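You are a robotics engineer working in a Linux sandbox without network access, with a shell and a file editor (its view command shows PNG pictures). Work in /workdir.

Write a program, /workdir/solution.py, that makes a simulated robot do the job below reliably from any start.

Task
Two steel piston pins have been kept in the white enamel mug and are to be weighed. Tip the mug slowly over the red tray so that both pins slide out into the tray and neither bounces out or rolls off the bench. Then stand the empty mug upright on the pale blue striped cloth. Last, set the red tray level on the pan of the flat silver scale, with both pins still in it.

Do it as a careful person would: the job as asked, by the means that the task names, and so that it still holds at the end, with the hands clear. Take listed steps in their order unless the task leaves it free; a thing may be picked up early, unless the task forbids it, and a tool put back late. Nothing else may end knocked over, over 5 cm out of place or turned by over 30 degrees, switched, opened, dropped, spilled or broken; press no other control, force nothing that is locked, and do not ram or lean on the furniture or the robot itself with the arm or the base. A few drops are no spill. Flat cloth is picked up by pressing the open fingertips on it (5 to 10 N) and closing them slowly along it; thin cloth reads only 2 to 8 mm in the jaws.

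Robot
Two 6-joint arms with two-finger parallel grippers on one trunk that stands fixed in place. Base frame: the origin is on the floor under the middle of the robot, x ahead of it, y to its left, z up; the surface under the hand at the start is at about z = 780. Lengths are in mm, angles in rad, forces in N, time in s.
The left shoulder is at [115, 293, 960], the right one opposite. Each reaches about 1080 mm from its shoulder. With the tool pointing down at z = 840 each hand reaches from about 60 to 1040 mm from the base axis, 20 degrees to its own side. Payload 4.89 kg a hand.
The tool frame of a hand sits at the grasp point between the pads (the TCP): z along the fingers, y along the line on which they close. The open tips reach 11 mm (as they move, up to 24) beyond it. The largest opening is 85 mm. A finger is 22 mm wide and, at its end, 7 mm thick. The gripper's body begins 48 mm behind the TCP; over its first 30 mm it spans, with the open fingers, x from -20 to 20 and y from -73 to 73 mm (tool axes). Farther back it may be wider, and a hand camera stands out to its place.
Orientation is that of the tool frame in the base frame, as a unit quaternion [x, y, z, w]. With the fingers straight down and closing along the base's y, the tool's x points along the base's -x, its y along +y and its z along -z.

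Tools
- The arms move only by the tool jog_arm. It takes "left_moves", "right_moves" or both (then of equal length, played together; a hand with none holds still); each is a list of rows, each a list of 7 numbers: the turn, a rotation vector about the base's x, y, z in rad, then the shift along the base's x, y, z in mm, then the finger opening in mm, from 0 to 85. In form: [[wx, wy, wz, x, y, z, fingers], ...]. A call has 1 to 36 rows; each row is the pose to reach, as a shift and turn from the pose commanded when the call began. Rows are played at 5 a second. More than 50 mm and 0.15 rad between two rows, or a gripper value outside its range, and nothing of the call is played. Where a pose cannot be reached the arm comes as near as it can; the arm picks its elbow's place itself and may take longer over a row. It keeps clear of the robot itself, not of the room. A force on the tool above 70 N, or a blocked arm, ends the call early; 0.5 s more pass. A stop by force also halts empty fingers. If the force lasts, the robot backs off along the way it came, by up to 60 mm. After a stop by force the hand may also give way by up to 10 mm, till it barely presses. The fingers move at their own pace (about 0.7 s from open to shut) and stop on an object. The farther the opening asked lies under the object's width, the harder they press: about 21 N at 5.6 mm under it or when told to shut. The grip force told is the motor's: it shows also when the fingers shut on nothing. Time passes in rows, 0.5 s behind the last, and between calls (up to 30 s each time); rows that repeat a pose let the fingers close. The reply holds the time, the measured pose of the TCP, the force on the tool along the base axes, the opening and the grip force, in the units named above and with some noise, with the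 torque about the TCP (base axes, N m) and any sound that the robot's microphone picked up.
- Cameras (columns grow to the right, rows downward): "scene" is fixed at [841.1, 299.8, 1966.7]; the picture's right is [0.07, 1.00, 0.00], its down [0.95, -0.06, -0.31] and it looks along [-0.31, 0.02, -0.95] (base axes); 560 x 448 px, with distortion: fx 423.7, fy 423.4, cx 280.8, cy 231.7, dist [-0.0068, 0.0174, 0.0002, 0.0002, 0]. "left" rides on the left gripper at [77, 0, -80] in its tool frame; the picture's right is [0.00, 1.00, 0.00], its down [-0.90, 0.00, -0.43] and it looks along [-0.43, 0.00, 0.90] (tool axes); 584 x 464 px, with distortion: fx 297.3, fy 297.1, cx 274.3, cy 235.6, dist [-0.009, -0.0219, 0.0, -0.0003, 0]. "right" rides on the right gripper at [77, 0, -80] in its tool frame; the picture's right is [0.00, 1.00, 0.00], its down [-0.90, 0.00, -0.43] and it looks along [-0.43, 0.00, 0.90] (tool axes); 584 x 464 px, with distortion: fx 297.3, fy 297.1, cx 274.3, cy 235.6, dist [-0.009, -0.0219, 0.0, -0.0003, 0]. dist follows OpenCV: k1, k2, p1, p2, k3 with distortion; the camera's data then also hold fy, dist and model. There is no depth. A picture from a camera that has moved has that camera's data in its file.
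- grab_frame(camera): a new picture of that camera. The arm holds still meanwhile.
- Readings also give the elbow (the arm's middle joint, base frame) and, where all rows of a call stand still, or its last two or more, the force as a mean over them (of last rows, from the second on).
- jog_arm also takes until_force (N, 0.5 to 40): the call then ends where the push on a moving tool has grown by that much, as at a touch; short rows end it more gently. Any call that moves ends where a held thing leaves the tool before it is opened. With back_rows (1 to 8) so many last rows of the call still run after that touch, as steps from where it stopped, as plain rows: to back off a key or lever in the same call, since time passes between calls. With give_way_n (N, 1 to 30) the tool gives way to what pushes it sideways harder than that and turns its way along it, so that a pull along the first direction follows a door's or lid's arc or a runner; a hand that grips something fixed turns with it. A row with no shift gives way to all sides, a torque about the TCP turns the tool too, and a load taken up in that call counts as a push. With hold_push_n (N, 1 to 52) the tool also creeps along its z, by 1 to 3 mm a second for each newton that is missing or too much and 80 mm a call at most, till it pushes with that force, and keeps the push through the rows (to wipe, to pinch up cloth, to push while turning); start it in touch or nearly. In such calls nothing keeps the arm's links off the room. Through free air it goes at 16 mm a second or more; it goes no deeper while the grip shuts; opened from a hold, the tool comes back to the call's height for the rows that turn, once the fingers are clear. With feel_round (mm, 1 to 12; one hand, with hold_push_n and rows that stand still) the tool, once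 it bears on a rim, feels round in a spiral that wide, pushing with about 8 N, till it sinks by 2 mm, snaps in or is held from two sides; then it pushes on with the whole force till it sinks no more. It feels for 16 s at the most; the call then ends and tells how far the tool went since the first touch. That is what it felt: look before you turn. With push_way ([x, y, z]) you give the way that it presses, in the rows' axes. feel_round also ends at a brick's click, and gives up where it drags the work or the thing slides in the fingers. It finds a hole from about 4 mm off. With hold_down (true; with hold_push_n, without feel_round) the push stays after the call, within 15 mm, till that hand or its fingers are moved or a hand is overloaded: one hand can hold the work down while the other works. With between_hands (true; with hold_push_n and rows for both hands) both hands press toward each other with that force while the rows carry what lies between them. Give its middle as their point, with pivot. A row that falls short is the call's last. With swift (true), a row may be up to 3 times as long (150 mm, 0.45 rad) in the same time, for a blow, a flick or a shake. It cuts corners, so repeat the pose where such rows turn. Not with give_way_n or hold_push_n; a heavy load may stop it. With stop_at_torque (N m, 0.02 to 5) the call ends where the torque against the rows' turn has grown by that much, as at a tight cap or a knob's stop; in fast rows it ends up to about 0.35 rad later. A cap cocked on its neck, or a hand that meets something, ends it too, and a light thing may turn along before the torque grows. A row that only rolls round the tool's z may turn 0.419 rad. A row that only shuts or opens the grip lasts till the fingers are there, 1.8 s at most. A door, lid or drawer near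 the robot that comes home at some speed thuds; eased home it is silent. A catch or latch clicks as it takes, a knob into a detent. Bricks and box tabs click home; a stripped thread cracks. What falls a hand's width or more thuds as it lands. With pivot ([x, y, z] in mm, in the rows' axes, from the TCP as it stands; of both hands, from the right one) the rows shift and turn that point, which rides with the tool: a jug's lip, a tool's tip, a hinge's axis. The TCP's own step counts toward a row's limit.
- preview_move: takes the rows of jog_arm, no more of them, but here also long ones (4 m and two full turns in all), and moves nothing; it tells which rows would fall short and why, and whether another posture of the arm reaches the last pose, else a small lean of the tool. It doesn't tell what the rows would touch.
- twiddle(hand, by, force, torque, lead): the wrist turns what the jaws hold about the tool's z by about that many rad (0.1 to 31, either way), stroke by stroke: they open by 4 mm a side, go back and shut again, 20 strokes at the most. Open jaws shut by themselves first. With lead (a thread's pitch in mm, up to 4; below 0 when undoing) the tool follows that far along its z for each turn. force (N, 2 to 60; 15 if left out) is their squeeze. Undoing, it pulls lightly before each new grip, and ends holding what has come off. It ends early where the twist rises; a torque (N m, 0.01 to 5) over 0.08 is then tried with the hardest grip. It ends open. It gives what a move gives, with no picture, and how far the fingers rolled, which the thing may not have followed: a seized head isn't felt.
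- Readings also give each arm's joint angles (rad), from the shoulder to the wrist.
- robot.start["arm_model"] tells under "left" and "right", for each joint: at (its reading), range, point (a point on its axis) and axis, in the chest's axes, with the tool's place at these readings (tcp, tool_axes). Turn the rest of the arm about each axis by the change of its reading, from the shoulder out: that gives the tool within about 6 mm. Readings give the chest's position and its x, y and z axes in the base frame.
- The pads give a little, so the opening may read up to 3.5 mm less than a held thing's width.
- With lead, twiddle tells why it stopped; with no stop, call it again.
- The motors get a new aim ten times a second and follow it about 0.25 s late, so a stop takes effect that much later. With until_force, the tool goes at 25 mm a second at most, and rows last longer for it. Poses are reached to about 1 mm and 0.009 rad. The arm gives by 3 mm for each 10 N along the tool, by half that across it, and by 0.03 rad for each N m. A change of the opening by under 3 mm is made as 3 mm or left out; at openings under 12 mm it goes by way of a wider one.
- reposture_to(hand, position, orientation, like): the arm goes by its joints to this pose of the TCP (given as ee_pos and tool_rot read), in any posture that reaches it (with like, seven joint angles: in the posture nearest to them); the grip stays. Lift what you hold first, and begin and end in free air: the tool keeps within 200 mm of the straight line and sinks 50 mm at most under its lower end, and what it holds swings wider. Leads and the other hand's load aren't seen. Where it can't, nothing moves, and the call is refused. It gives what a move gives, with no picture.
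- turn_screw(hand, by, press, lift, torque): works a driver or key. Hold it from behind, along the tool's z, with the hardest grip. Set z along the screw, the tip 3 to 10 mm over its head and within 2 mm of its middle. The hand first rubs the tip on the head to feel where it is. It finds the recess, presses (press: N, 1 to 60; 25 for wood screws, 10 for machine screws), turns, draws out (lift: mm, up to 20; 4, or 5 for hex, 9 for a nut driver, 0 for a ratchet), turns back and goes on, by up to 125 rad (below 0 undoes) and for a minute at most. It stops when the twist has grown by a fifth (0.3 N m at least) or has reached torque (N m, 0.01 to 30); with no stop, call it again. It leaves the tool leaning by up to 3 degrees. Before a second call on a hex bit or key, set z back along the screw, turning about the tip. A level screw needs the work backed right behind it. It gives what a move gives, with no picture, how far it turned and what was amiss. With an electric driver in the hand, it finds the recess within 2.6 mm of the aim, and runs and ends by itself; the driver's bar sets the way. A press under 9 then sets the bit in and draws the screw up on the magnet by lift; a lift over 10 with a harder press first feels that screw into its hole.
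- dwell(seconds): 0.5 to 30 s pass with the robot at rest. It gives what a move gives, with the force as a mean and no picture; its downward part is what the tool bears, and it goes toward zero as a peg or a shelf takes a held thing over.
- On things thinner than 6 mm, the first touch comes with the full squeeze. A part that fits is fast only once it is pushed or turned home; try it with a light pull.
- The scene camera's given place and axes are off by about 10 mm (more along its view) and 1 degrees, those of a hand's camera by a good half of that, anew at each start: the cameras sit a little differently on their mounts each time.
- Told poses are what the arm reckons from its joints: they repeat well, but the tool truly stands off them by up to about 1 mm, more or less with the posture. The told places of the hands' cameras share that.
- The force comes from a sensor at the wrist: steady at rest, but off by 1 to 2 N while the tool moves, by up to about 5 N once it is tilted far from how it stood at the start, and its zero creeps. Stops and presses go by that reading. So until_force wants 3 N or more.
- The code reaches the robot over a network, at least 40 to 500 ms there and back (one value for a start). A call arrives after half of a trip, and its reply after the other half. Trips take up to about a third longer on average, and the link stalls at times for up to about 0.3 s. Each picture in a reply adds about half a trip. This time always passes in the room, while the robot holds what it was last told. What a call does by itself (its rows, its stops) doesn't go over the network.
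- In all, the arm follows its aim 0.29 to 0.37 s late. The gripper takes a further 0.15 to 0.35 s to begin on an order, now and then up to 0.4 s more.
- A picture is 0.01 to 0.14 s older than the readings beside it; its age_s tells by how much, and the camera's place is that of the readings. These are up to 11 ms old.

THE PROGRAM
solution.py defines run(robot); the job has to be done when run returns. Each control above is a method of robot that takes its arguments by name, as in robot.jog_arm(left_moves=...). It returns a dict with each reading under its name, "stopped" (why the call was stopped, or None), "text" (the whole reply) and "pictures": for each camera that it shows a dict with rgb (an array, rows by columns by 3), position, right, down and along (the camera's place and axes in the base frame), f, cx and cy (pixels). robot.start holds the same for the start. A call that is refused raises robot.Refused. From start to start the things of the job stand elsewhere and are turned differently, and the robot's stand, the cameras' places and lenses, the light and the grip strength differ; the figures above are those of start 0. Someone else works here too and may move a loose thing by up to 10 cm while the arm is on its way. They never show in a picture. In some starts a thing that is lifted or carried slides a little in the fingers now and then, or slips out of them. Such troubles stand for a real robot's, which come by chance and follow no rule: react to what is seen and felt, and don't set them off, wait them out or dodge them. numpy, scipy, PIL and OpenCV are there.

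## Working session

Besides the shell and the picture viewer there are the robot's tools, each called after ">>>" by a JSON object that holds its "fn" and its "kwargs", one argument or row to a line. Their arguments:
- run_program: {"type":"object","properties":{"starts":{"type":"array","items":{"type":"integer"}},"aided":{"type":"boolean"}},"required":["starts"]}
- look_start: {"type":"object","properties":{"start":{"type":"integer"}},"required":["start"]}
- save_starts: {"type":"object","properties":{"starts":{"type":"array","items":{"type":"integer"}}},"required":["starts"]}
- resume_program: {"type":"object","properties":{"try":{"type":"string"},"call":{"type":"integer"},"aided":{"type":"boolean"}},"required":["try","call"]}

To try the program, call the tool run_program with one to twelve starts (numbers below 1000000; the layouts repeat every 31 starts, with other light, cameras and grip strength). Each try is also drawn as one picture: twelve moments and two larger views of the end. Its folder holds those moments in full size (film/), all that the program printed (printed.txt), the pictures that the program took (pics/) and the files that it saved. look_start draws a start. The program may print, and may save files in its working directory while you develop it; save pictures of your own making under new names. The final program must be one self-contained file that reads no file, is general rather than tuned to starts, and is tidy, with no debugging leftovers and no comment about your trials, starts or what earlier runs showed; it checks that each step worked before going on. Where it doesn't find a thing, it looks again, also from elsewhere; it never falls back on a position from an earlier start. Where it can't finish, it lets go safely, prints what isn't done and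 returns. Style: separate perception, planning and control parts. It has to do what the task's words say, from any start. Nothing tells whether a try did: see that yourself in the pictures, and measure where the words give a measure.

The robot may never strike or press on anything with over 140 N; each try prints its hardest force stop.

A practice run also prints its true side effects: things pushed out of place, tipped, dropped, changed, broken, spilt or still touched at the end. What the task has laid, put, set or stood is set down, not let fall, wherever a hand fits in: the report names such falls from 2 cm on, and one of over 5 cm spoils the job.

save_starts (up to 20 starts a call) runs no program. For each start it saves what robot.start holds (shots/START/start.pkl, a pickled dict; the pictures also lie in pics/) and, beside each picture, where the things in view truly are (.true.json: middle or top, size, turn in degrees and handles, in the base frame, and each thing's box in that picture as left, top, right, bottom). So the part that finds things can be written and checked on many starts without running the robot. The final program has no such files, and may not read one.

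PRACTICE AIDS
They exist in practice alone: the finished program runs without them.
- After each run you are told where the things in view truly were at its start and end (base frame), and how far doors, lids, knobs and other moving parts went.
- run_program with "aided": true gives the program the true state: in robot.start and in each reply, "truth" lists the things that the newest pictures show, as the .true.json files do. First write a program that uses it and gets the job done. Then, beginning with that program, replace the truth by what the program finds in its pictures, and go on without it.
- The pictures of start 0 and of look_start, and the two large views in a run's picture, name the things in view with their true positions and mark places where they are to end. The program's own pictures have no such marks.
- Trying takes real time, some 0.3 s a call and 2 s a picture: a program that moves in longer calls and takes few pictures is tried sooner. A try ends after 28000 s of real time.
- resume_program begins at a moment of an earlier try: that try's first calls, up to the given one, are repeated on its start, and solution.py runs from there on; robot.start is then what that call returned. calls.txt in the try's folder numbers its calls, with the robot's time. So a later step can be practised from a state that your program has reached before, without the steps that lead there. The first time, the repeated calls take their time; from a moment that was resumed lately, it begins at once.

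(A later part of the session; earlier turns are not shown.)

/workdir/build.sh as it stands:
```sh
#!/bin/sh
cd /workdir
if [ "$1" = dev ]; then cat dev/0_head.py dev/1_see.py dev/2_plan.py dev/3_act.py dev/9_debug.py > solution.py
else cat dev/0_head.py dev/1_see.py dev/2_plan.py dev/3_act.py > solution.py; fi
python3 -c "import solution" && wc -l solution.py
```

```bash
cd /workdir && sed -n 330,600p dev/3_act.py; cat dev/9_debug.py dev/drop_probe.py
```

```text
    def set_down(self, xy):
        """Stand the mug at this place and open the fingers, low enough to be free of its rim."""
        hand = self.hand
        route, most_pitch = required(plan_standing(hand.stance, self.grip, xy), "the mug's place is out of reach")
        heading = route[-1][3]
        hand.move(route, 110.0, 30.0)
        self.watch()
        hand.move([standing_pose(self.grip, xy, heading, 25.0, most_pitch)], 60.0, 15.0)
        self.watch()
        hand.lower_until_borne(standing_pose(self.grip, xy, heading, -6.0, most_pitch), 4.0)
        self.scout.mug = Mug(xy, heading + self.grip.handle)
        self.grip = None
        hand.grip(OPEN)
        low = standing_pose(nominal_grip(CARRY_PITCH, 0), xy, heading)[2]
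        hand.feel_to(shifted(hand.pose, min(low - hand.pose[2], 0.0) * Z), 8.0)
        hand.withdraw()

    def shift_by_rim(self, xy):
        """Pinch the wall of the empty mug from above, which needs no room beside it, and stand it at this place."""
        hand, mug = self.hand, self.scout.mug
        side, route = required(plan_pinch(hand.stance, mug, xy), "the mug is out of reach")
        hand.move(route)
        fit = required(sight_mug(self.scout.look(), mug.xy), "the mug has left its place")
        pinch, goal = (pinch_pose(place, side, route[-1][3]) for place in (fit.values[:2], xy))
        hand.grip(WALL_OPENING)
        hand.move([shifted(pinch, 40 * Z)], 60.0)
        if hand.feel_to(pinch, 6.0):
            raise Setback("the fingers met something on their way down the mug's wall")
        hand.grip(SHUT)
        if not hand.holds():
            raise Setback("the fingers did not shut on the mug's wall")
        hand.move([shifted(pinch, PINCH_CARRY * Z)], 40.0)
        hand.move([shifted(goal, PINCH_CARRY * Z), shifted(goal, 35 * Z)], 80.0)
        self.scout.mug = replace(mug, xy=xy)
        hand.lower_until_borne(shifted(goal, -6 * Z), 4.0)
        hand.grip(WALL_OPENING)
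        hand.move([shifted(hand.pose, 65 * Z)], 60.0)
        hand.grip(OPEN)

    def stand_on_cloth(self):
        hand, scout = self.hand, self.scout
        if self.grip is None and self.stands_on_cloth():
            return
        if self.grip is None and scout.mug.tilt:
            self.take()
        if self.grip is None:
            self.shift_by_rim(scout.cloth.xy)
        else:
            hand.move(plan_look_past_mug(hand.stance, scout.cloth.xy) or [], 110.0, 30.0)
            scout.cloth = find_cloth(self.watch(), scout.cloth) or scout.cloth
            self.set_down(scout.cloth.xy)
        if not self.stands_on_cloth():
            raise Setback("the mug does not stand well on the cloth")

    def stands_on_cloth(self):
        scout = self.scout
        scout.locate_mug(330.0)
        if scout.mug.tilt:
            return False
        cloth = find_cloth(scout.look_again(standing_mug_parts(scout.mug)), scout.cloth)
        if cloth is None:
            scout.locate_cloth()
        scout.cloth = cloth or scout.cloth
        return scout.mug.distance(scout.cloth) < CLOTH_HALF - MUG_RADIUS - 20

    def put_back(self):
        """Stand a held mug where it came from; remember one that has left the fingers as under them."""
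        hand = self.hand
        if self.grip is not None and hand.holds():
            self.set_down(self.scout.mug.xy)
        elif self.grip is not None:
            self.scout.mug = Mug(hand.pose[:2], hand.pose[3] + self.grip.handle)
        self.grip = None


class TrayWork:
    """Carries the tray to the scale. grip tells how it is held, and is None while it stands free."""

    def __init__(self, hand, scout):
        self.hand, self.scout = hand, scout
        self.grip = None

    def inspect(self):
        """Find the tray from above. Returns that view, the height it stands at and the pins in it."""
        scout = self.scout
        scout.locate_tray()
        view, surface = scout.look_again(), scout.surface_under(scout.tray)
        return view, surface, find_pins(view, scout.tray, surface)

    def close_on(self, grip, route, surface):
        hand, scout = self.hand, self.scout
        hand.grip(WALL_OPENING)
        hand.move(route)
        view = scout.look()
        seen = sight_tray(view, scout.tray, surface) or tray_guess(view, scout.tray, surface)
        if seen is None or seen.distance(scout.tray) > 12:
            raise Setback("the tray has left its place")
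        if hand.feel_to(grip.pose(scout.tray, surface), 6.0):
            raise Setback("the fingers met something on their way down the tray's wall")
        hand.grip(SHUT)
        if not hand.holds() or self.hangs():
            raise Setback("the fingers did not shut on the tray's wall")
        self.grip = grip

    def hangs(self):
        """A tray that has slid down to its rim swings there and prises the fingers apart."""
        return self.hand.width > 6.5

    def check_hold(self):
        if not self.hand.holds() or self.hangs():
            raise Setback("the tray has slid in the fingers")

    def roll_pins_aside(self, grip, route, surface, slope):
        """Raise one wall a little by its top, so that the pins roll to the other wall."""
        shallow = replace(grip, height=TRAY_GRIP_SHALLOW)
        self.close_on(shallow, route, surface)
        self.hand.move([shallow.pose(self.scout.tray, surface, slope)], 10.0, 5.0)
        self.hand.load()
        self.hand.move([shallow.pose(self.scout.tray, surface)], 10.0, 5.0)
        self.release()

    def take(self):
        """Grip the tray at its balance point and lift it. Returns its place on the pan."""
        hand, scout = self.hand, self.scout
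        for slope in (6.0, 10.0, None):
            view, surface, pins = self.inspect()
            clutter = {side: clutter_beside(view, scout.tray, side) for side in (1, -1)}
            grip, route, place = required(plan_tray_grasp(hand.stance, scout.tray, surface, pins, scout.scale, clutter),
                                          "the tray is out of reach")
            unsettled = slope == 6.0 and balance_shift(pins, grip) > 15
            if slope is None or not (unsettled or pins_in_the_way(pins, grip)):
                break
            self.roll_pins_aside(grip, route, surface, slope)
        self.close_on(grip, route, surface)
        hand.move([grip.pose(scout.tray, surface, TRAY_SLOPE + 1)], 10.0, 4.0)
        hand.load()
        for height, speed in ((surface + 15, 15.0), (TRAY_CARRY, 60.0)):
            hand.move([grip.pose(scout.tray, height, TRAY_SLOPE)], speed, 5.0)
            self.check_hold()
        return place

    def carry_to_pan(self, place):
        """Stop beside the place, where a corner of the scale shows past the tray. Returns the place as seen."""
        hand, scout, grip = self.hand, self.scout, self.grip
        beside = [replace(place, xy=place.to_base([0.0, -grip.side * aside])) for aside in (70.0, 35.0, 0.0)]
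        halt = required(next((one for one in beside if hand.stance.after([grip.pose(one, TRAY_CARRY, TRAY_SLOPE)])), None),
                        "the scale is out of reach")
        hand.move([grip.pose(halt, TRAY_CARRY, TRAY_SLOPE)], 100.0, 18.0)
        scout.scale = required(sight_scale(scout.look(tray_parts(halt, TRAY_CARRY - 5, 8.0)), scout.scale),
                               "the scale has left its place")
        return min(pan_places(scout.scale), key=lambda one: abs(one.yaw - place.yaw))

    def set_down(self, place, surface):
        hand, grip = self.hand, self.grip
        over = grip.pose(place, TRAY_CARRY_HANGING if self.hangs() else TRAY_CARRY, TRAY_SLOPE)
        if np.linalg.norm(over[:2] - hand.pose[:2]) > 20:
            hand.move([np.r_[hand.pose[:2], over[2], hand.pose[3:]], over], 100.0, 18.0)
        if not self.hangs():
            hand.move([grip.pose(place, surface + 40, TRAY_SLOPE)], 50.0, 5.0)
        if self.hangs():
            hand.move(grip.laying_down(place, surface), 30.0, 5.0)
        hand.lower_until_borne(grip.pose(place, surface - 8), 6.0)
        self.scout.tray = place
        self.release()

    def release(self):
        self.grip = None
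        self.hand.grip(WALL_OPENING)
        self.hand.move([shifted(self.hand.pose, 65 * Z)], 60.0)

    def set_on_scale(self):
        scout = self.scout
        if scout.surface_under(scout.tray) == BENCH:
            scout.locate_scale()
        self.set_down(self.carry_to_pan(self.take()), SCALE_TOP)
        self.hand.grip(OPEN)
        _, surface, pins = self.inspect()
        scout.scale = sight_scale(scout.look_again(tray_parts(scout.tray, surface, 2.0)), scout.scale) or scout.scale
        place = pan_places(scout.scale)[0]
        if scout.tray.distance(place) > 15 or abs(wrap(scout.tray.yaw - place.yaw, 180)) > 12:
            raise Setback("the tray does not stand well on the pan")
        if len(pins) < 2:
            print(f"Only {len(pins)} of the two pins can be seen in the tray.")

    def put_back(self):
        """Set a held tray where it came from; remember one that has left the fingers as under them."""
        scout = self.scout
        if self.grip is not None and self.hand.holds():
            self.set_down(scout.tray, scout.surface_under(scout.tray))
        elif self.grip is not None:
            scout.tray = self.grip.tray_under(self.hand.pose)
        self.grip = None


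class Job:
    """Runs the steps in their order. After a setback it puts down what it holds and tries again."""

    def __init__(self, robot):
        self.right = Hand(robot, "right")
        self.hand = Hand(robot, "left")
        self.scout = Scout(robot, self.hand)
        self.mug = MugWork(self.hand, self.scout)
        self.tray = TrayWork(self.hand, self.scout)

    def prepare(self):
        self.right.move([RIGHT_HAND_PARKED])
        self.scout.survey()

    def let_go(self):
        """Put back what is held, or else set it down where it hangs, and take the hand up and away."""
        hand = self.hand
        for holders in ([self.mug, self.tray], [self.mug, self.tray], []):
            try:
                hand.load()
                for holder in holders:
                    holder.put_back()
                self.mug.grip = self.tray.grip = None
                if hand.holds():
                    hand.lower_until_borne(np.r_[hand.pose[:2], BENCH + 25, hand.pose[3:]], 4.0)
                if hand.holds() or hand.pose[2] < CLUTTER_TOP:
                    hand.grip(max(hand.opening, min(hand.width + 13, OPEN)))
                    hand.withdraw()
                hand.move([shifted(hand.pose, max(BENCH + 170 - hand.pose[2], 0) * Z)], 100.0)
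                hand.grip(OPEN)
                return True
            except Setback as setback:
                print(f"While letting go: {setback}.")
        return False

    def attempt(self, step):
        for _ in range(ATTEMPTS):
            try:
                step()
                return True
            except Setback as setback:
                print(f"Setback: {setback}.")
                if not self.let_go():
                    break
        return False

    def run(self):
        steps = [("finding the things", self.prepare),
                 ("tipping the pins into the tray", self.mug.pour),
                 ("standing the mug on the cloth", self.mug.stand_on_cloth),
                 ("setting the tray on the scale", self.tray.set_on_scale)]
        for number, (_, step) in enumerate(steps):
            if not self.attempt(step):
                print("Not done: " + "; ".join(name for name, _ in steps[number:]) + ".")
                return
        print("Done.")


def run(robot):
    Job(robot).run()


# ---- development trace (not part of the final program) ----
import pickle as _pk, sys as _sys, time as _time
_LOG=[]; _S={'known':{}, 't':0}
def _fmt(v):
    if isinstance(v,Pin) and v.on_end: return '(%.0f,%.0f,END)'%(*v.xy,)
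    if isinstance(v,Thing): return '(%.0f,%.0f,y%.0f%s)'%(*v.xy,v.yaw,' TILT%d'%v.tilt if getattr(v,'tilt',0) else '')
    if isinstance(v,MugGrip): return 'G(%.0f,%.0f,p%.0f,h%.0f)'%(v.tcp[0],v.tcp[2],v.pitch,v.handle)
    if isinstance(v,Sighting): return 'S(%.1f,%.1f,z%.0f m%.2f)'%(*v.values[:2],v.values[3],v.match)
    if isinstance(v,TrayGrip): return 'TG(a%.0f s%d sw%.0f p%.0f)'%(v.along,v.side,v.swing,v.pitch)
    if isinstance(v,Pour): return 'Pour(h%.0f sp%d)'%(v.heading,v.spin)
    if isinstance(v,(list,tuple)):
        if len(v) and isinstance(v[-1],np.ndarray) and v[-1].shape==(6,) and isinstance(v,list): return 'R%d%s'%(len(v),v[-1].round().astype(int).tolist())
        return '['+' '.join(_fmt(x) for x in v)+']'
    if isinstance(v,np.ndarray): return str(v.round(1).tolist())
    if isinstance(v,float): return '%.2f'%v
    return str(v)
_TR=[]
def _say(s): _TR.append('%6.1f %s'%(_S['t'],s))
def _wrap(name):
    f=globals()[name]
    def g(*a,**k):
        t=_time.process_time(); r=f(*a,**k); t=_time.process_time()-t
        _say('   %s -> %s%s'%(name,_fmt(r),' (%.1fs)'%t if t>1 else '')); return r
    globals()[name]=g
for _n in 'sight_mug sight_held_mug handle_direction_ tray_guess sight_tray find_cloth sight_scale find_scale find_mug find_pins clutter_beside calibrate plan_mug_grasp plan_pour plan_pinch plan_fallen_grasp sight_fallen_mug strayed_mug_guesses plan_standing plan_look_past_mug mug_is_empty plan_tray_grasp'.split():
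    if _n in globals(): _wrap(_n)
class _Robot:
    def __init__(s,r): s.r=r; s.start=r.start; s.Refused=r.Refused; s.n=0
    def __getattr__(s,name):
        def f(**k):
            rep=getattr(s.r,name)(**k); s.n+=1
            if 'time_s' in rep: _S['t']=rep['time_s']
            fr=_sys._getframe(1); names=[]
            while fr:
                if fr.f_code.co_name in ('attempt','run'): break
                if fr.f_code.co_name not in ('look','look_whole','play','move','<lambda>','<genexpr>','locate','look_at','send','inspect','can_follow','preview'): names.append(fr.f_code.co_name)
                fr=fr.f_back
            tag='/'.join(names[::-1][-3:])
            if name=='grab_frame':
                tr=rep.get('truth',[]); t=''
                pins=[x for x in tr if 'piston pin' in x['name']]
                for x in tr:
                    _S['known'][x['name']]=x
                    if any(q in x['name'] for q in ('mug','red reject','piston pin','rag','scale pan')):
                        t+=' %s%s'%(x['name'].split()[-1],[int(round(v)) for v in x.get('centre',x.get('top'))]+[int(x[q]) for q in('yaw','tilt') if q in x])
                if pins: _S['known']['pins']=pins
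                j=_S['job']
                _LOG.append(dict(tag=tag,n=s.n,cam=k['camera'],pic=rep['pictures'][k['camera']],truth=tr,known=dict(_S['known']),pose=j.hand.pose.copy(),opening=j.hand.width,mount=j.scout.mount,grip=j.mug.grip and vars(j.mug.grip)))
                _say('#%d pic%d %s %s w%.1f%s'%(s.n,len(_LOG)-1,tag,j.hand.pose.round().astype(int).tolist(),j.hand.width,t.replace(', ',',')))
            elif name=='preview_move':
                if 'every row' not in rep['text']: _say('#%d PREVIEW %s %s'%(s.n,tag,rep['text'][20:120]))
            elif name=='dwell': _say('#%d dwell %s F%s T%s w%.1f'%(s.n,tag,rep['left_contact_force'],rep['left_ft_torque'],rep['left_grip_width']))
            elif rep.get('stopped'): _say('#%d STOP %s %s w%.1f z%.1f'%(s.n,tag,rep['stopped'][:110],rep['left_grip_width'],rep['left_ee_pos'][2]))
            for l in rep['text'].split('\n'):
                if 'sound' in l or 'heard' in l: _say('#%d SOUND %s %s'%(s.n,tag,l[:120]))
            return rep
        return f
_print=print
def print(*a): _say('PRINT '+' '.join(map(str,a))); _print('%.0f'%_S['t'],*[str(x)[:150] for x in a])
def run(robot):
    try:
        _S['job']=job=Job(_Robot(robot)); job.run()
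    finally:
        _pk.dump(_LOG,open('log.pkl','wb')); open('trace.txt','w').write('\n'.join(_TR)+'\n')

def _lay_mug(job):
    hand, mug = job.hand, job.mug
    seed = int(abs(job.robot_start['left_ee_pos'][0])*10)+int(job.robot_start['pictures']['left']['f']*100)
    rng = np.random.default_rng(seed)
    upright = rng.random() < 0.15
    for _ in range(300):
        xy = np.array([rng.uniform(330,430), rng.uniform(job.scout.cloth.xy[1], job.scout.tray.xy[1]-170)])
        heading = rng.uniform(0,360)
        for h in hand.arm.headings(heading, xy):
            R = turn(Z,h)@turn(Y,30 if upright else 95)@turn(Z,0 if upright else rng.choice([-35,35]))
            goal = pose_of(np.r_[xy,BENCH+(115 if upright else 72)]+R@(mug.grip.tcp-40*Z), R@tool_axes([0,0,0,0,mug.grip.pitch,0]), h)
            route = plan_route(hand.stance, goal, [backed_off(goal,70)], height=BENCH+190)
            if route:
                hand.move(route); hand.grip(OPEN); hand.load(); hand.move([backed_off(hand.pose, 70)],60); hand.load()
                print('laid at', xy.round(), round(h), 'upright' if upright else 'side')
                job.scout.mug = Mug(xy + rng.uniform(-80,80,2), rng.uniform(0,360)); mug.grip=None
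                return
def run(robot):
    try:
        _S['job']=job=Job(_Robot(robot)); job.robot_start=robot.start
        job.attempt(job.prepare); job.attempt(job.mug.pour)
        _lay_mug(job)
        print(job.attempt(job.mug.stand_on_cloth))
    finally:
        _pk.dump(_LOG,open('log.pkl','wb')); open('trace.txt','w').write('\n'.join(_TR)+'\n')
```

```bash
cd /workdir && ./build.sh dev && ls runs | tail -12 && cat tools/tr.sh && sed -E 's/ (pin|tray)\[[^]]*\]//g' runs/024_start73/trace.txt | grep -v PREVIEW | grep -n -A60 'laid at' | cut -c1-220
```

```text
1714 solution.py
022_start67
022_start68
022_start69
022_start70
022_start71
023_start69
024_start67
024_start70
024_start72
024_start73
024_start74
024_start75
#!/bin/sh
# tr.sh run [from] [to] : compact trace
awk -v a=${2:-0} -v b=${3:-9999} '$1>=a && $1<=b' runs/$1/trace.txt | grep -v -E "clutter_beside|find_mug|find_scale" | sed -E 's/ rag\[[^]]*\]//; s/ pan\[[^]]*\]//; s/stopped in row ([0-9]+) \(left hand\): the force on the tool changed.* w/TOUCH r\1 w/; s/, /,/g; s/sight_held_mug/held/; s/ +/ /g; s#[a-z_]+/([a-z_]+/[a-z_]+)#\1#' | awk '{ if ($2 ~ /^#/ || $2=="PRINT") printf "\n%s", $0; else { $1=""; printf " |%s", $0 } } END {print ""}' | sed 's/ -> /=/g'
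47: 118.3 PRINT laid at [368. 165.] 251 side
48- 122.2 #58 pic15 stand_on_cloth/stands_on_cloth/locate_mug [304, 249, 1096, 270, 11, 0] w85.2 mug[383,157,821,-53,67] rag[414,143,781] pan[868,375,798,-90]
49- 122.2    sight_mug -> None
50- 122.2    find_mug -> None
51- 128.6 #61 pic16 stands_on_cloth/locate_mug/wide_views [430, 400, 1200, 180, 0, 0] w85.2 mug[383,157,821,-53,67] rag[414,143,781] pan[868,375,798,-90]
52- 128.6    strayed_mug_guesses -> [(372,175,y0) (371,163,y0 TILT88) (571,328,y0)]
53- 134.5 #64 pic17 stand_on_cloth/stands_on_cloth/locate_mug [371, 235, 1096, 270, 12, 0] w85.2 mug[383,157,821,-53,67] rag[414,143,781] pan[868,375,798,-90]
54- 134.5    sight_mug -> None
55- 134.5    find_mug -> None
56- 138.3 #67 pic18 stand_on_cloth/stands_on_cloth/locate_mug [371, 223, 1097, 270, 12, 0] w85.2 mug[383,157,821,-53,67] rag[414,143,781] pan[868,375,798,-90]
57- 138.3    sight_mug -> None
58- 138.3    find_mug -> None
59- 138.3    sight_fallen_mug -> None (3.2s)
60- 154.4 #71 pic19 stands_on_cloth/locate_mug/look_round [454, 162, 987, 0, -33, 0] w85.2 mug[383,157,821,-53,67] rag[414,143,781] pan[868,375,798,-90]
61- 154.4    sight_fallen_mug -> None (2.5s)
62- 162.2 #74 pic20 stands_on_cloth/locate_mug/look_round [371, 246, 986, 90, -34, 0] w85.2 mug[383,157,821,-53,67] rag[414,143,781] pan[868,375,798,-90]
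63- 162.2    sight_fallen_mug -> None (3.8s)
64- 171.3 #77 pic21 stands_on_cloth/locate_mug/look_round [288, 163, 988, 180, -33, 0] w85.2 mug[383,157,821,-53,67] rag[414,143,781] pan[868,375,798,-90]
65- 171.3    sight_fallen_mug -> None (3.9s)
66- 180.6 #80 pic22 stands_on_cloth/locate_mug/look_round [371, 81, 987, 270, -33, 0] w85.2 mug[383,157,821,-53,67] rag[414,143,781] pan[868,375,798,-90]
67- 180.6    sight_fallen_mug -> None (3.4s)
68- 188.7 #83 pic23 stand_on_cloth/stands_on_cloth/locate_mug [572, 387, 1096, 270, 11, 0] w85.2 mug[383,157,821,-53,67] rag[414,143,781] pan[868,375,798,-90]
69- 188.7    sight_mug -> None
70- 188.7    find_mug -> None
71- 188.7 #84 pic24 stands_on_cloth/locate_mug/wide_views [572, 387, 1096, 270, 11, 0] w85.2 mug[383,157,821,-53,67] rag[414,143,781] pan[868,375,798,-90]
72- 188.7    strayed_mug_guesses -> [(353,163,y0 TILT88) (371,166,y0) (230,154,y0 TILT88)]
73- 194.9 #87 pic25 stand_on_cloth/stands_on_cloth/locate_mug [353, 223, 1096, 270, 12, 0] w85.2 mug[383,157,821,-53,67] rag[414,143,781] pan[868,375,798,-90]
74- 194.9    sight_mug -> None
75- 194.9    find_mug -> None
76- 194.9    sight_fallen_mug -> None (3.5s)
77- 211.3 #91 pic26 stands_on_cloth/locate_mug/look_round [435, 163, 986, 0, -33, 0] w85.2 mug[383,157,821,-53,67] rag[414,143,781] pan[868,375,798,-90]
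78- 211.3    sight_fallen_mug -> None (4.0s)
79- 220.7 #94 pic27 stands_on_cloth/locate_mug/look_round [354, 246, 987, 90, -34, 0] w85.2 mug[383,157,821,-53,67] rag[414,143,781] pan[868,375,798,-90]
80- 220.7    sight_fallen_mug -> None (4.0s)
81- 230.1 #97 pic28 stands_on_cloth/locate_mug/look_round [270, 163, 987, 180, -34, 0] w85.2 mug[383,157,821,-53,67] rag[414,143,781] pan[868,375,798,-90]
82- 230.1    sight_fallen_mug -> None (3.7s)
83- 239.1 #100 pic29 stands_on_cloth/locate_mug/look_round [353, 80, 986, 270, -33, 0] w85.2 mug[383,157,821,-53,67] rag[414,143,781] pan[868,375,798,-90]
84- 239.1    sight_fallen_mug -> None (4.0s)
85- 247.2 #103 pic30 stand_on_cloth/stands_on_cloth/locate_mug [370, 225, 1097, 270, 12, 0] w85.2 mug[383,157,821,-53,67] rag[414,143,781] pan[868,375,798,-90]
86- 247.2    sight_mug -> None (1.2s)
87- 247.2    find_mug -> None (1.2s)
88- 251.9 #106 pic31 stand_on_cloth/stands_on_cloth/locate_mug [231, 214, 1096, 270, 12, 0] w85.2 mug[383,157,821,-53,67] rag[414,143,781] pan[868,375,798,-90]
89- 251.9    sight_mug -> None (1.3s)
90- 251.9    find_mug -> None (1.3s)
91- 251.9    sight_fallen_mug -> None (4.8s)
92- 269.9 #110 pic32 stands_on_cloth/locate_mug/look_round [312, 154, 987, 0, -33, 0] w85.2 mug[383,157,821,-53,67] rag[414,143,781] pan[868,375,798,-90]
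93- 269.9    sight_fallen_mug -> None (4.1s)
94- 278.8 #113 pic33 stands_on_cloth/locate_mug/look_round [258, 232, 987, 70, -33, 0] w85.2 mug[383,157,821,-53,67] rag[414,143,781] pan[868,375,798,-90]
95- 278.8    sight_fallen_mug -> None (3.9s)
96- 290.7 #116 pic34 stands_on_cloth/locate_mug/look_round [148, 154, 987, 180, -33, 0] w85.2 mug[383,157,821,-53,67] rag[414,143,781] pan[868,375,798,-90]
97- 290.7    sight_fallen_mug -> None (4.1s)
98- 300.1 #119 pic35 stands_on_cloth/locate_mug/look_round [230, 71, 987, 270, -33, 0] w85.2 mug[383,157,821,-53,67] rag[414,143,781] pan[868,375,798,-90]
99- 300.1    sight_fallen_mug -> None (4.1s)
100- 310.4 #122 pic36 stands_on_cloth/locate_mug/wide_views [430, 680, 1200, 180, 0, 0] w85.2 mug[383,157,821,-53,67] rag[414,143,781] pan[868,375,798,-90]
101- 310.4    strayed_mug_guesses -> []
102- 310.4 #123 pic37 stands_on_cloth/locate_mug/wide_views [430, 680, 1200, 180, 0, 0] w85.2 mug[383,157,821,-53,67] rag[414,143,781] pan[868,375,798,-90]
103- 310.4    strayed_mug_guesses -> [(230,151,y0 TILT88) (602,10,y0 TILT88)]
104- 318.2 #126 pic38 stand_on_cloth/stands_on_cloth/locate_mug [229, 210, 1096, 270, 11, 0] w85.2 mug[383,157,821,-53,67] rag[414,143,781] pan[868,375,798,-90]
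105- 318.2    sight_mug -> None (1.2s)
106- 318.2    find_mug -> None (1.2s)
107- 318.2    sight_fallen_mug -> None (4.5s)
```

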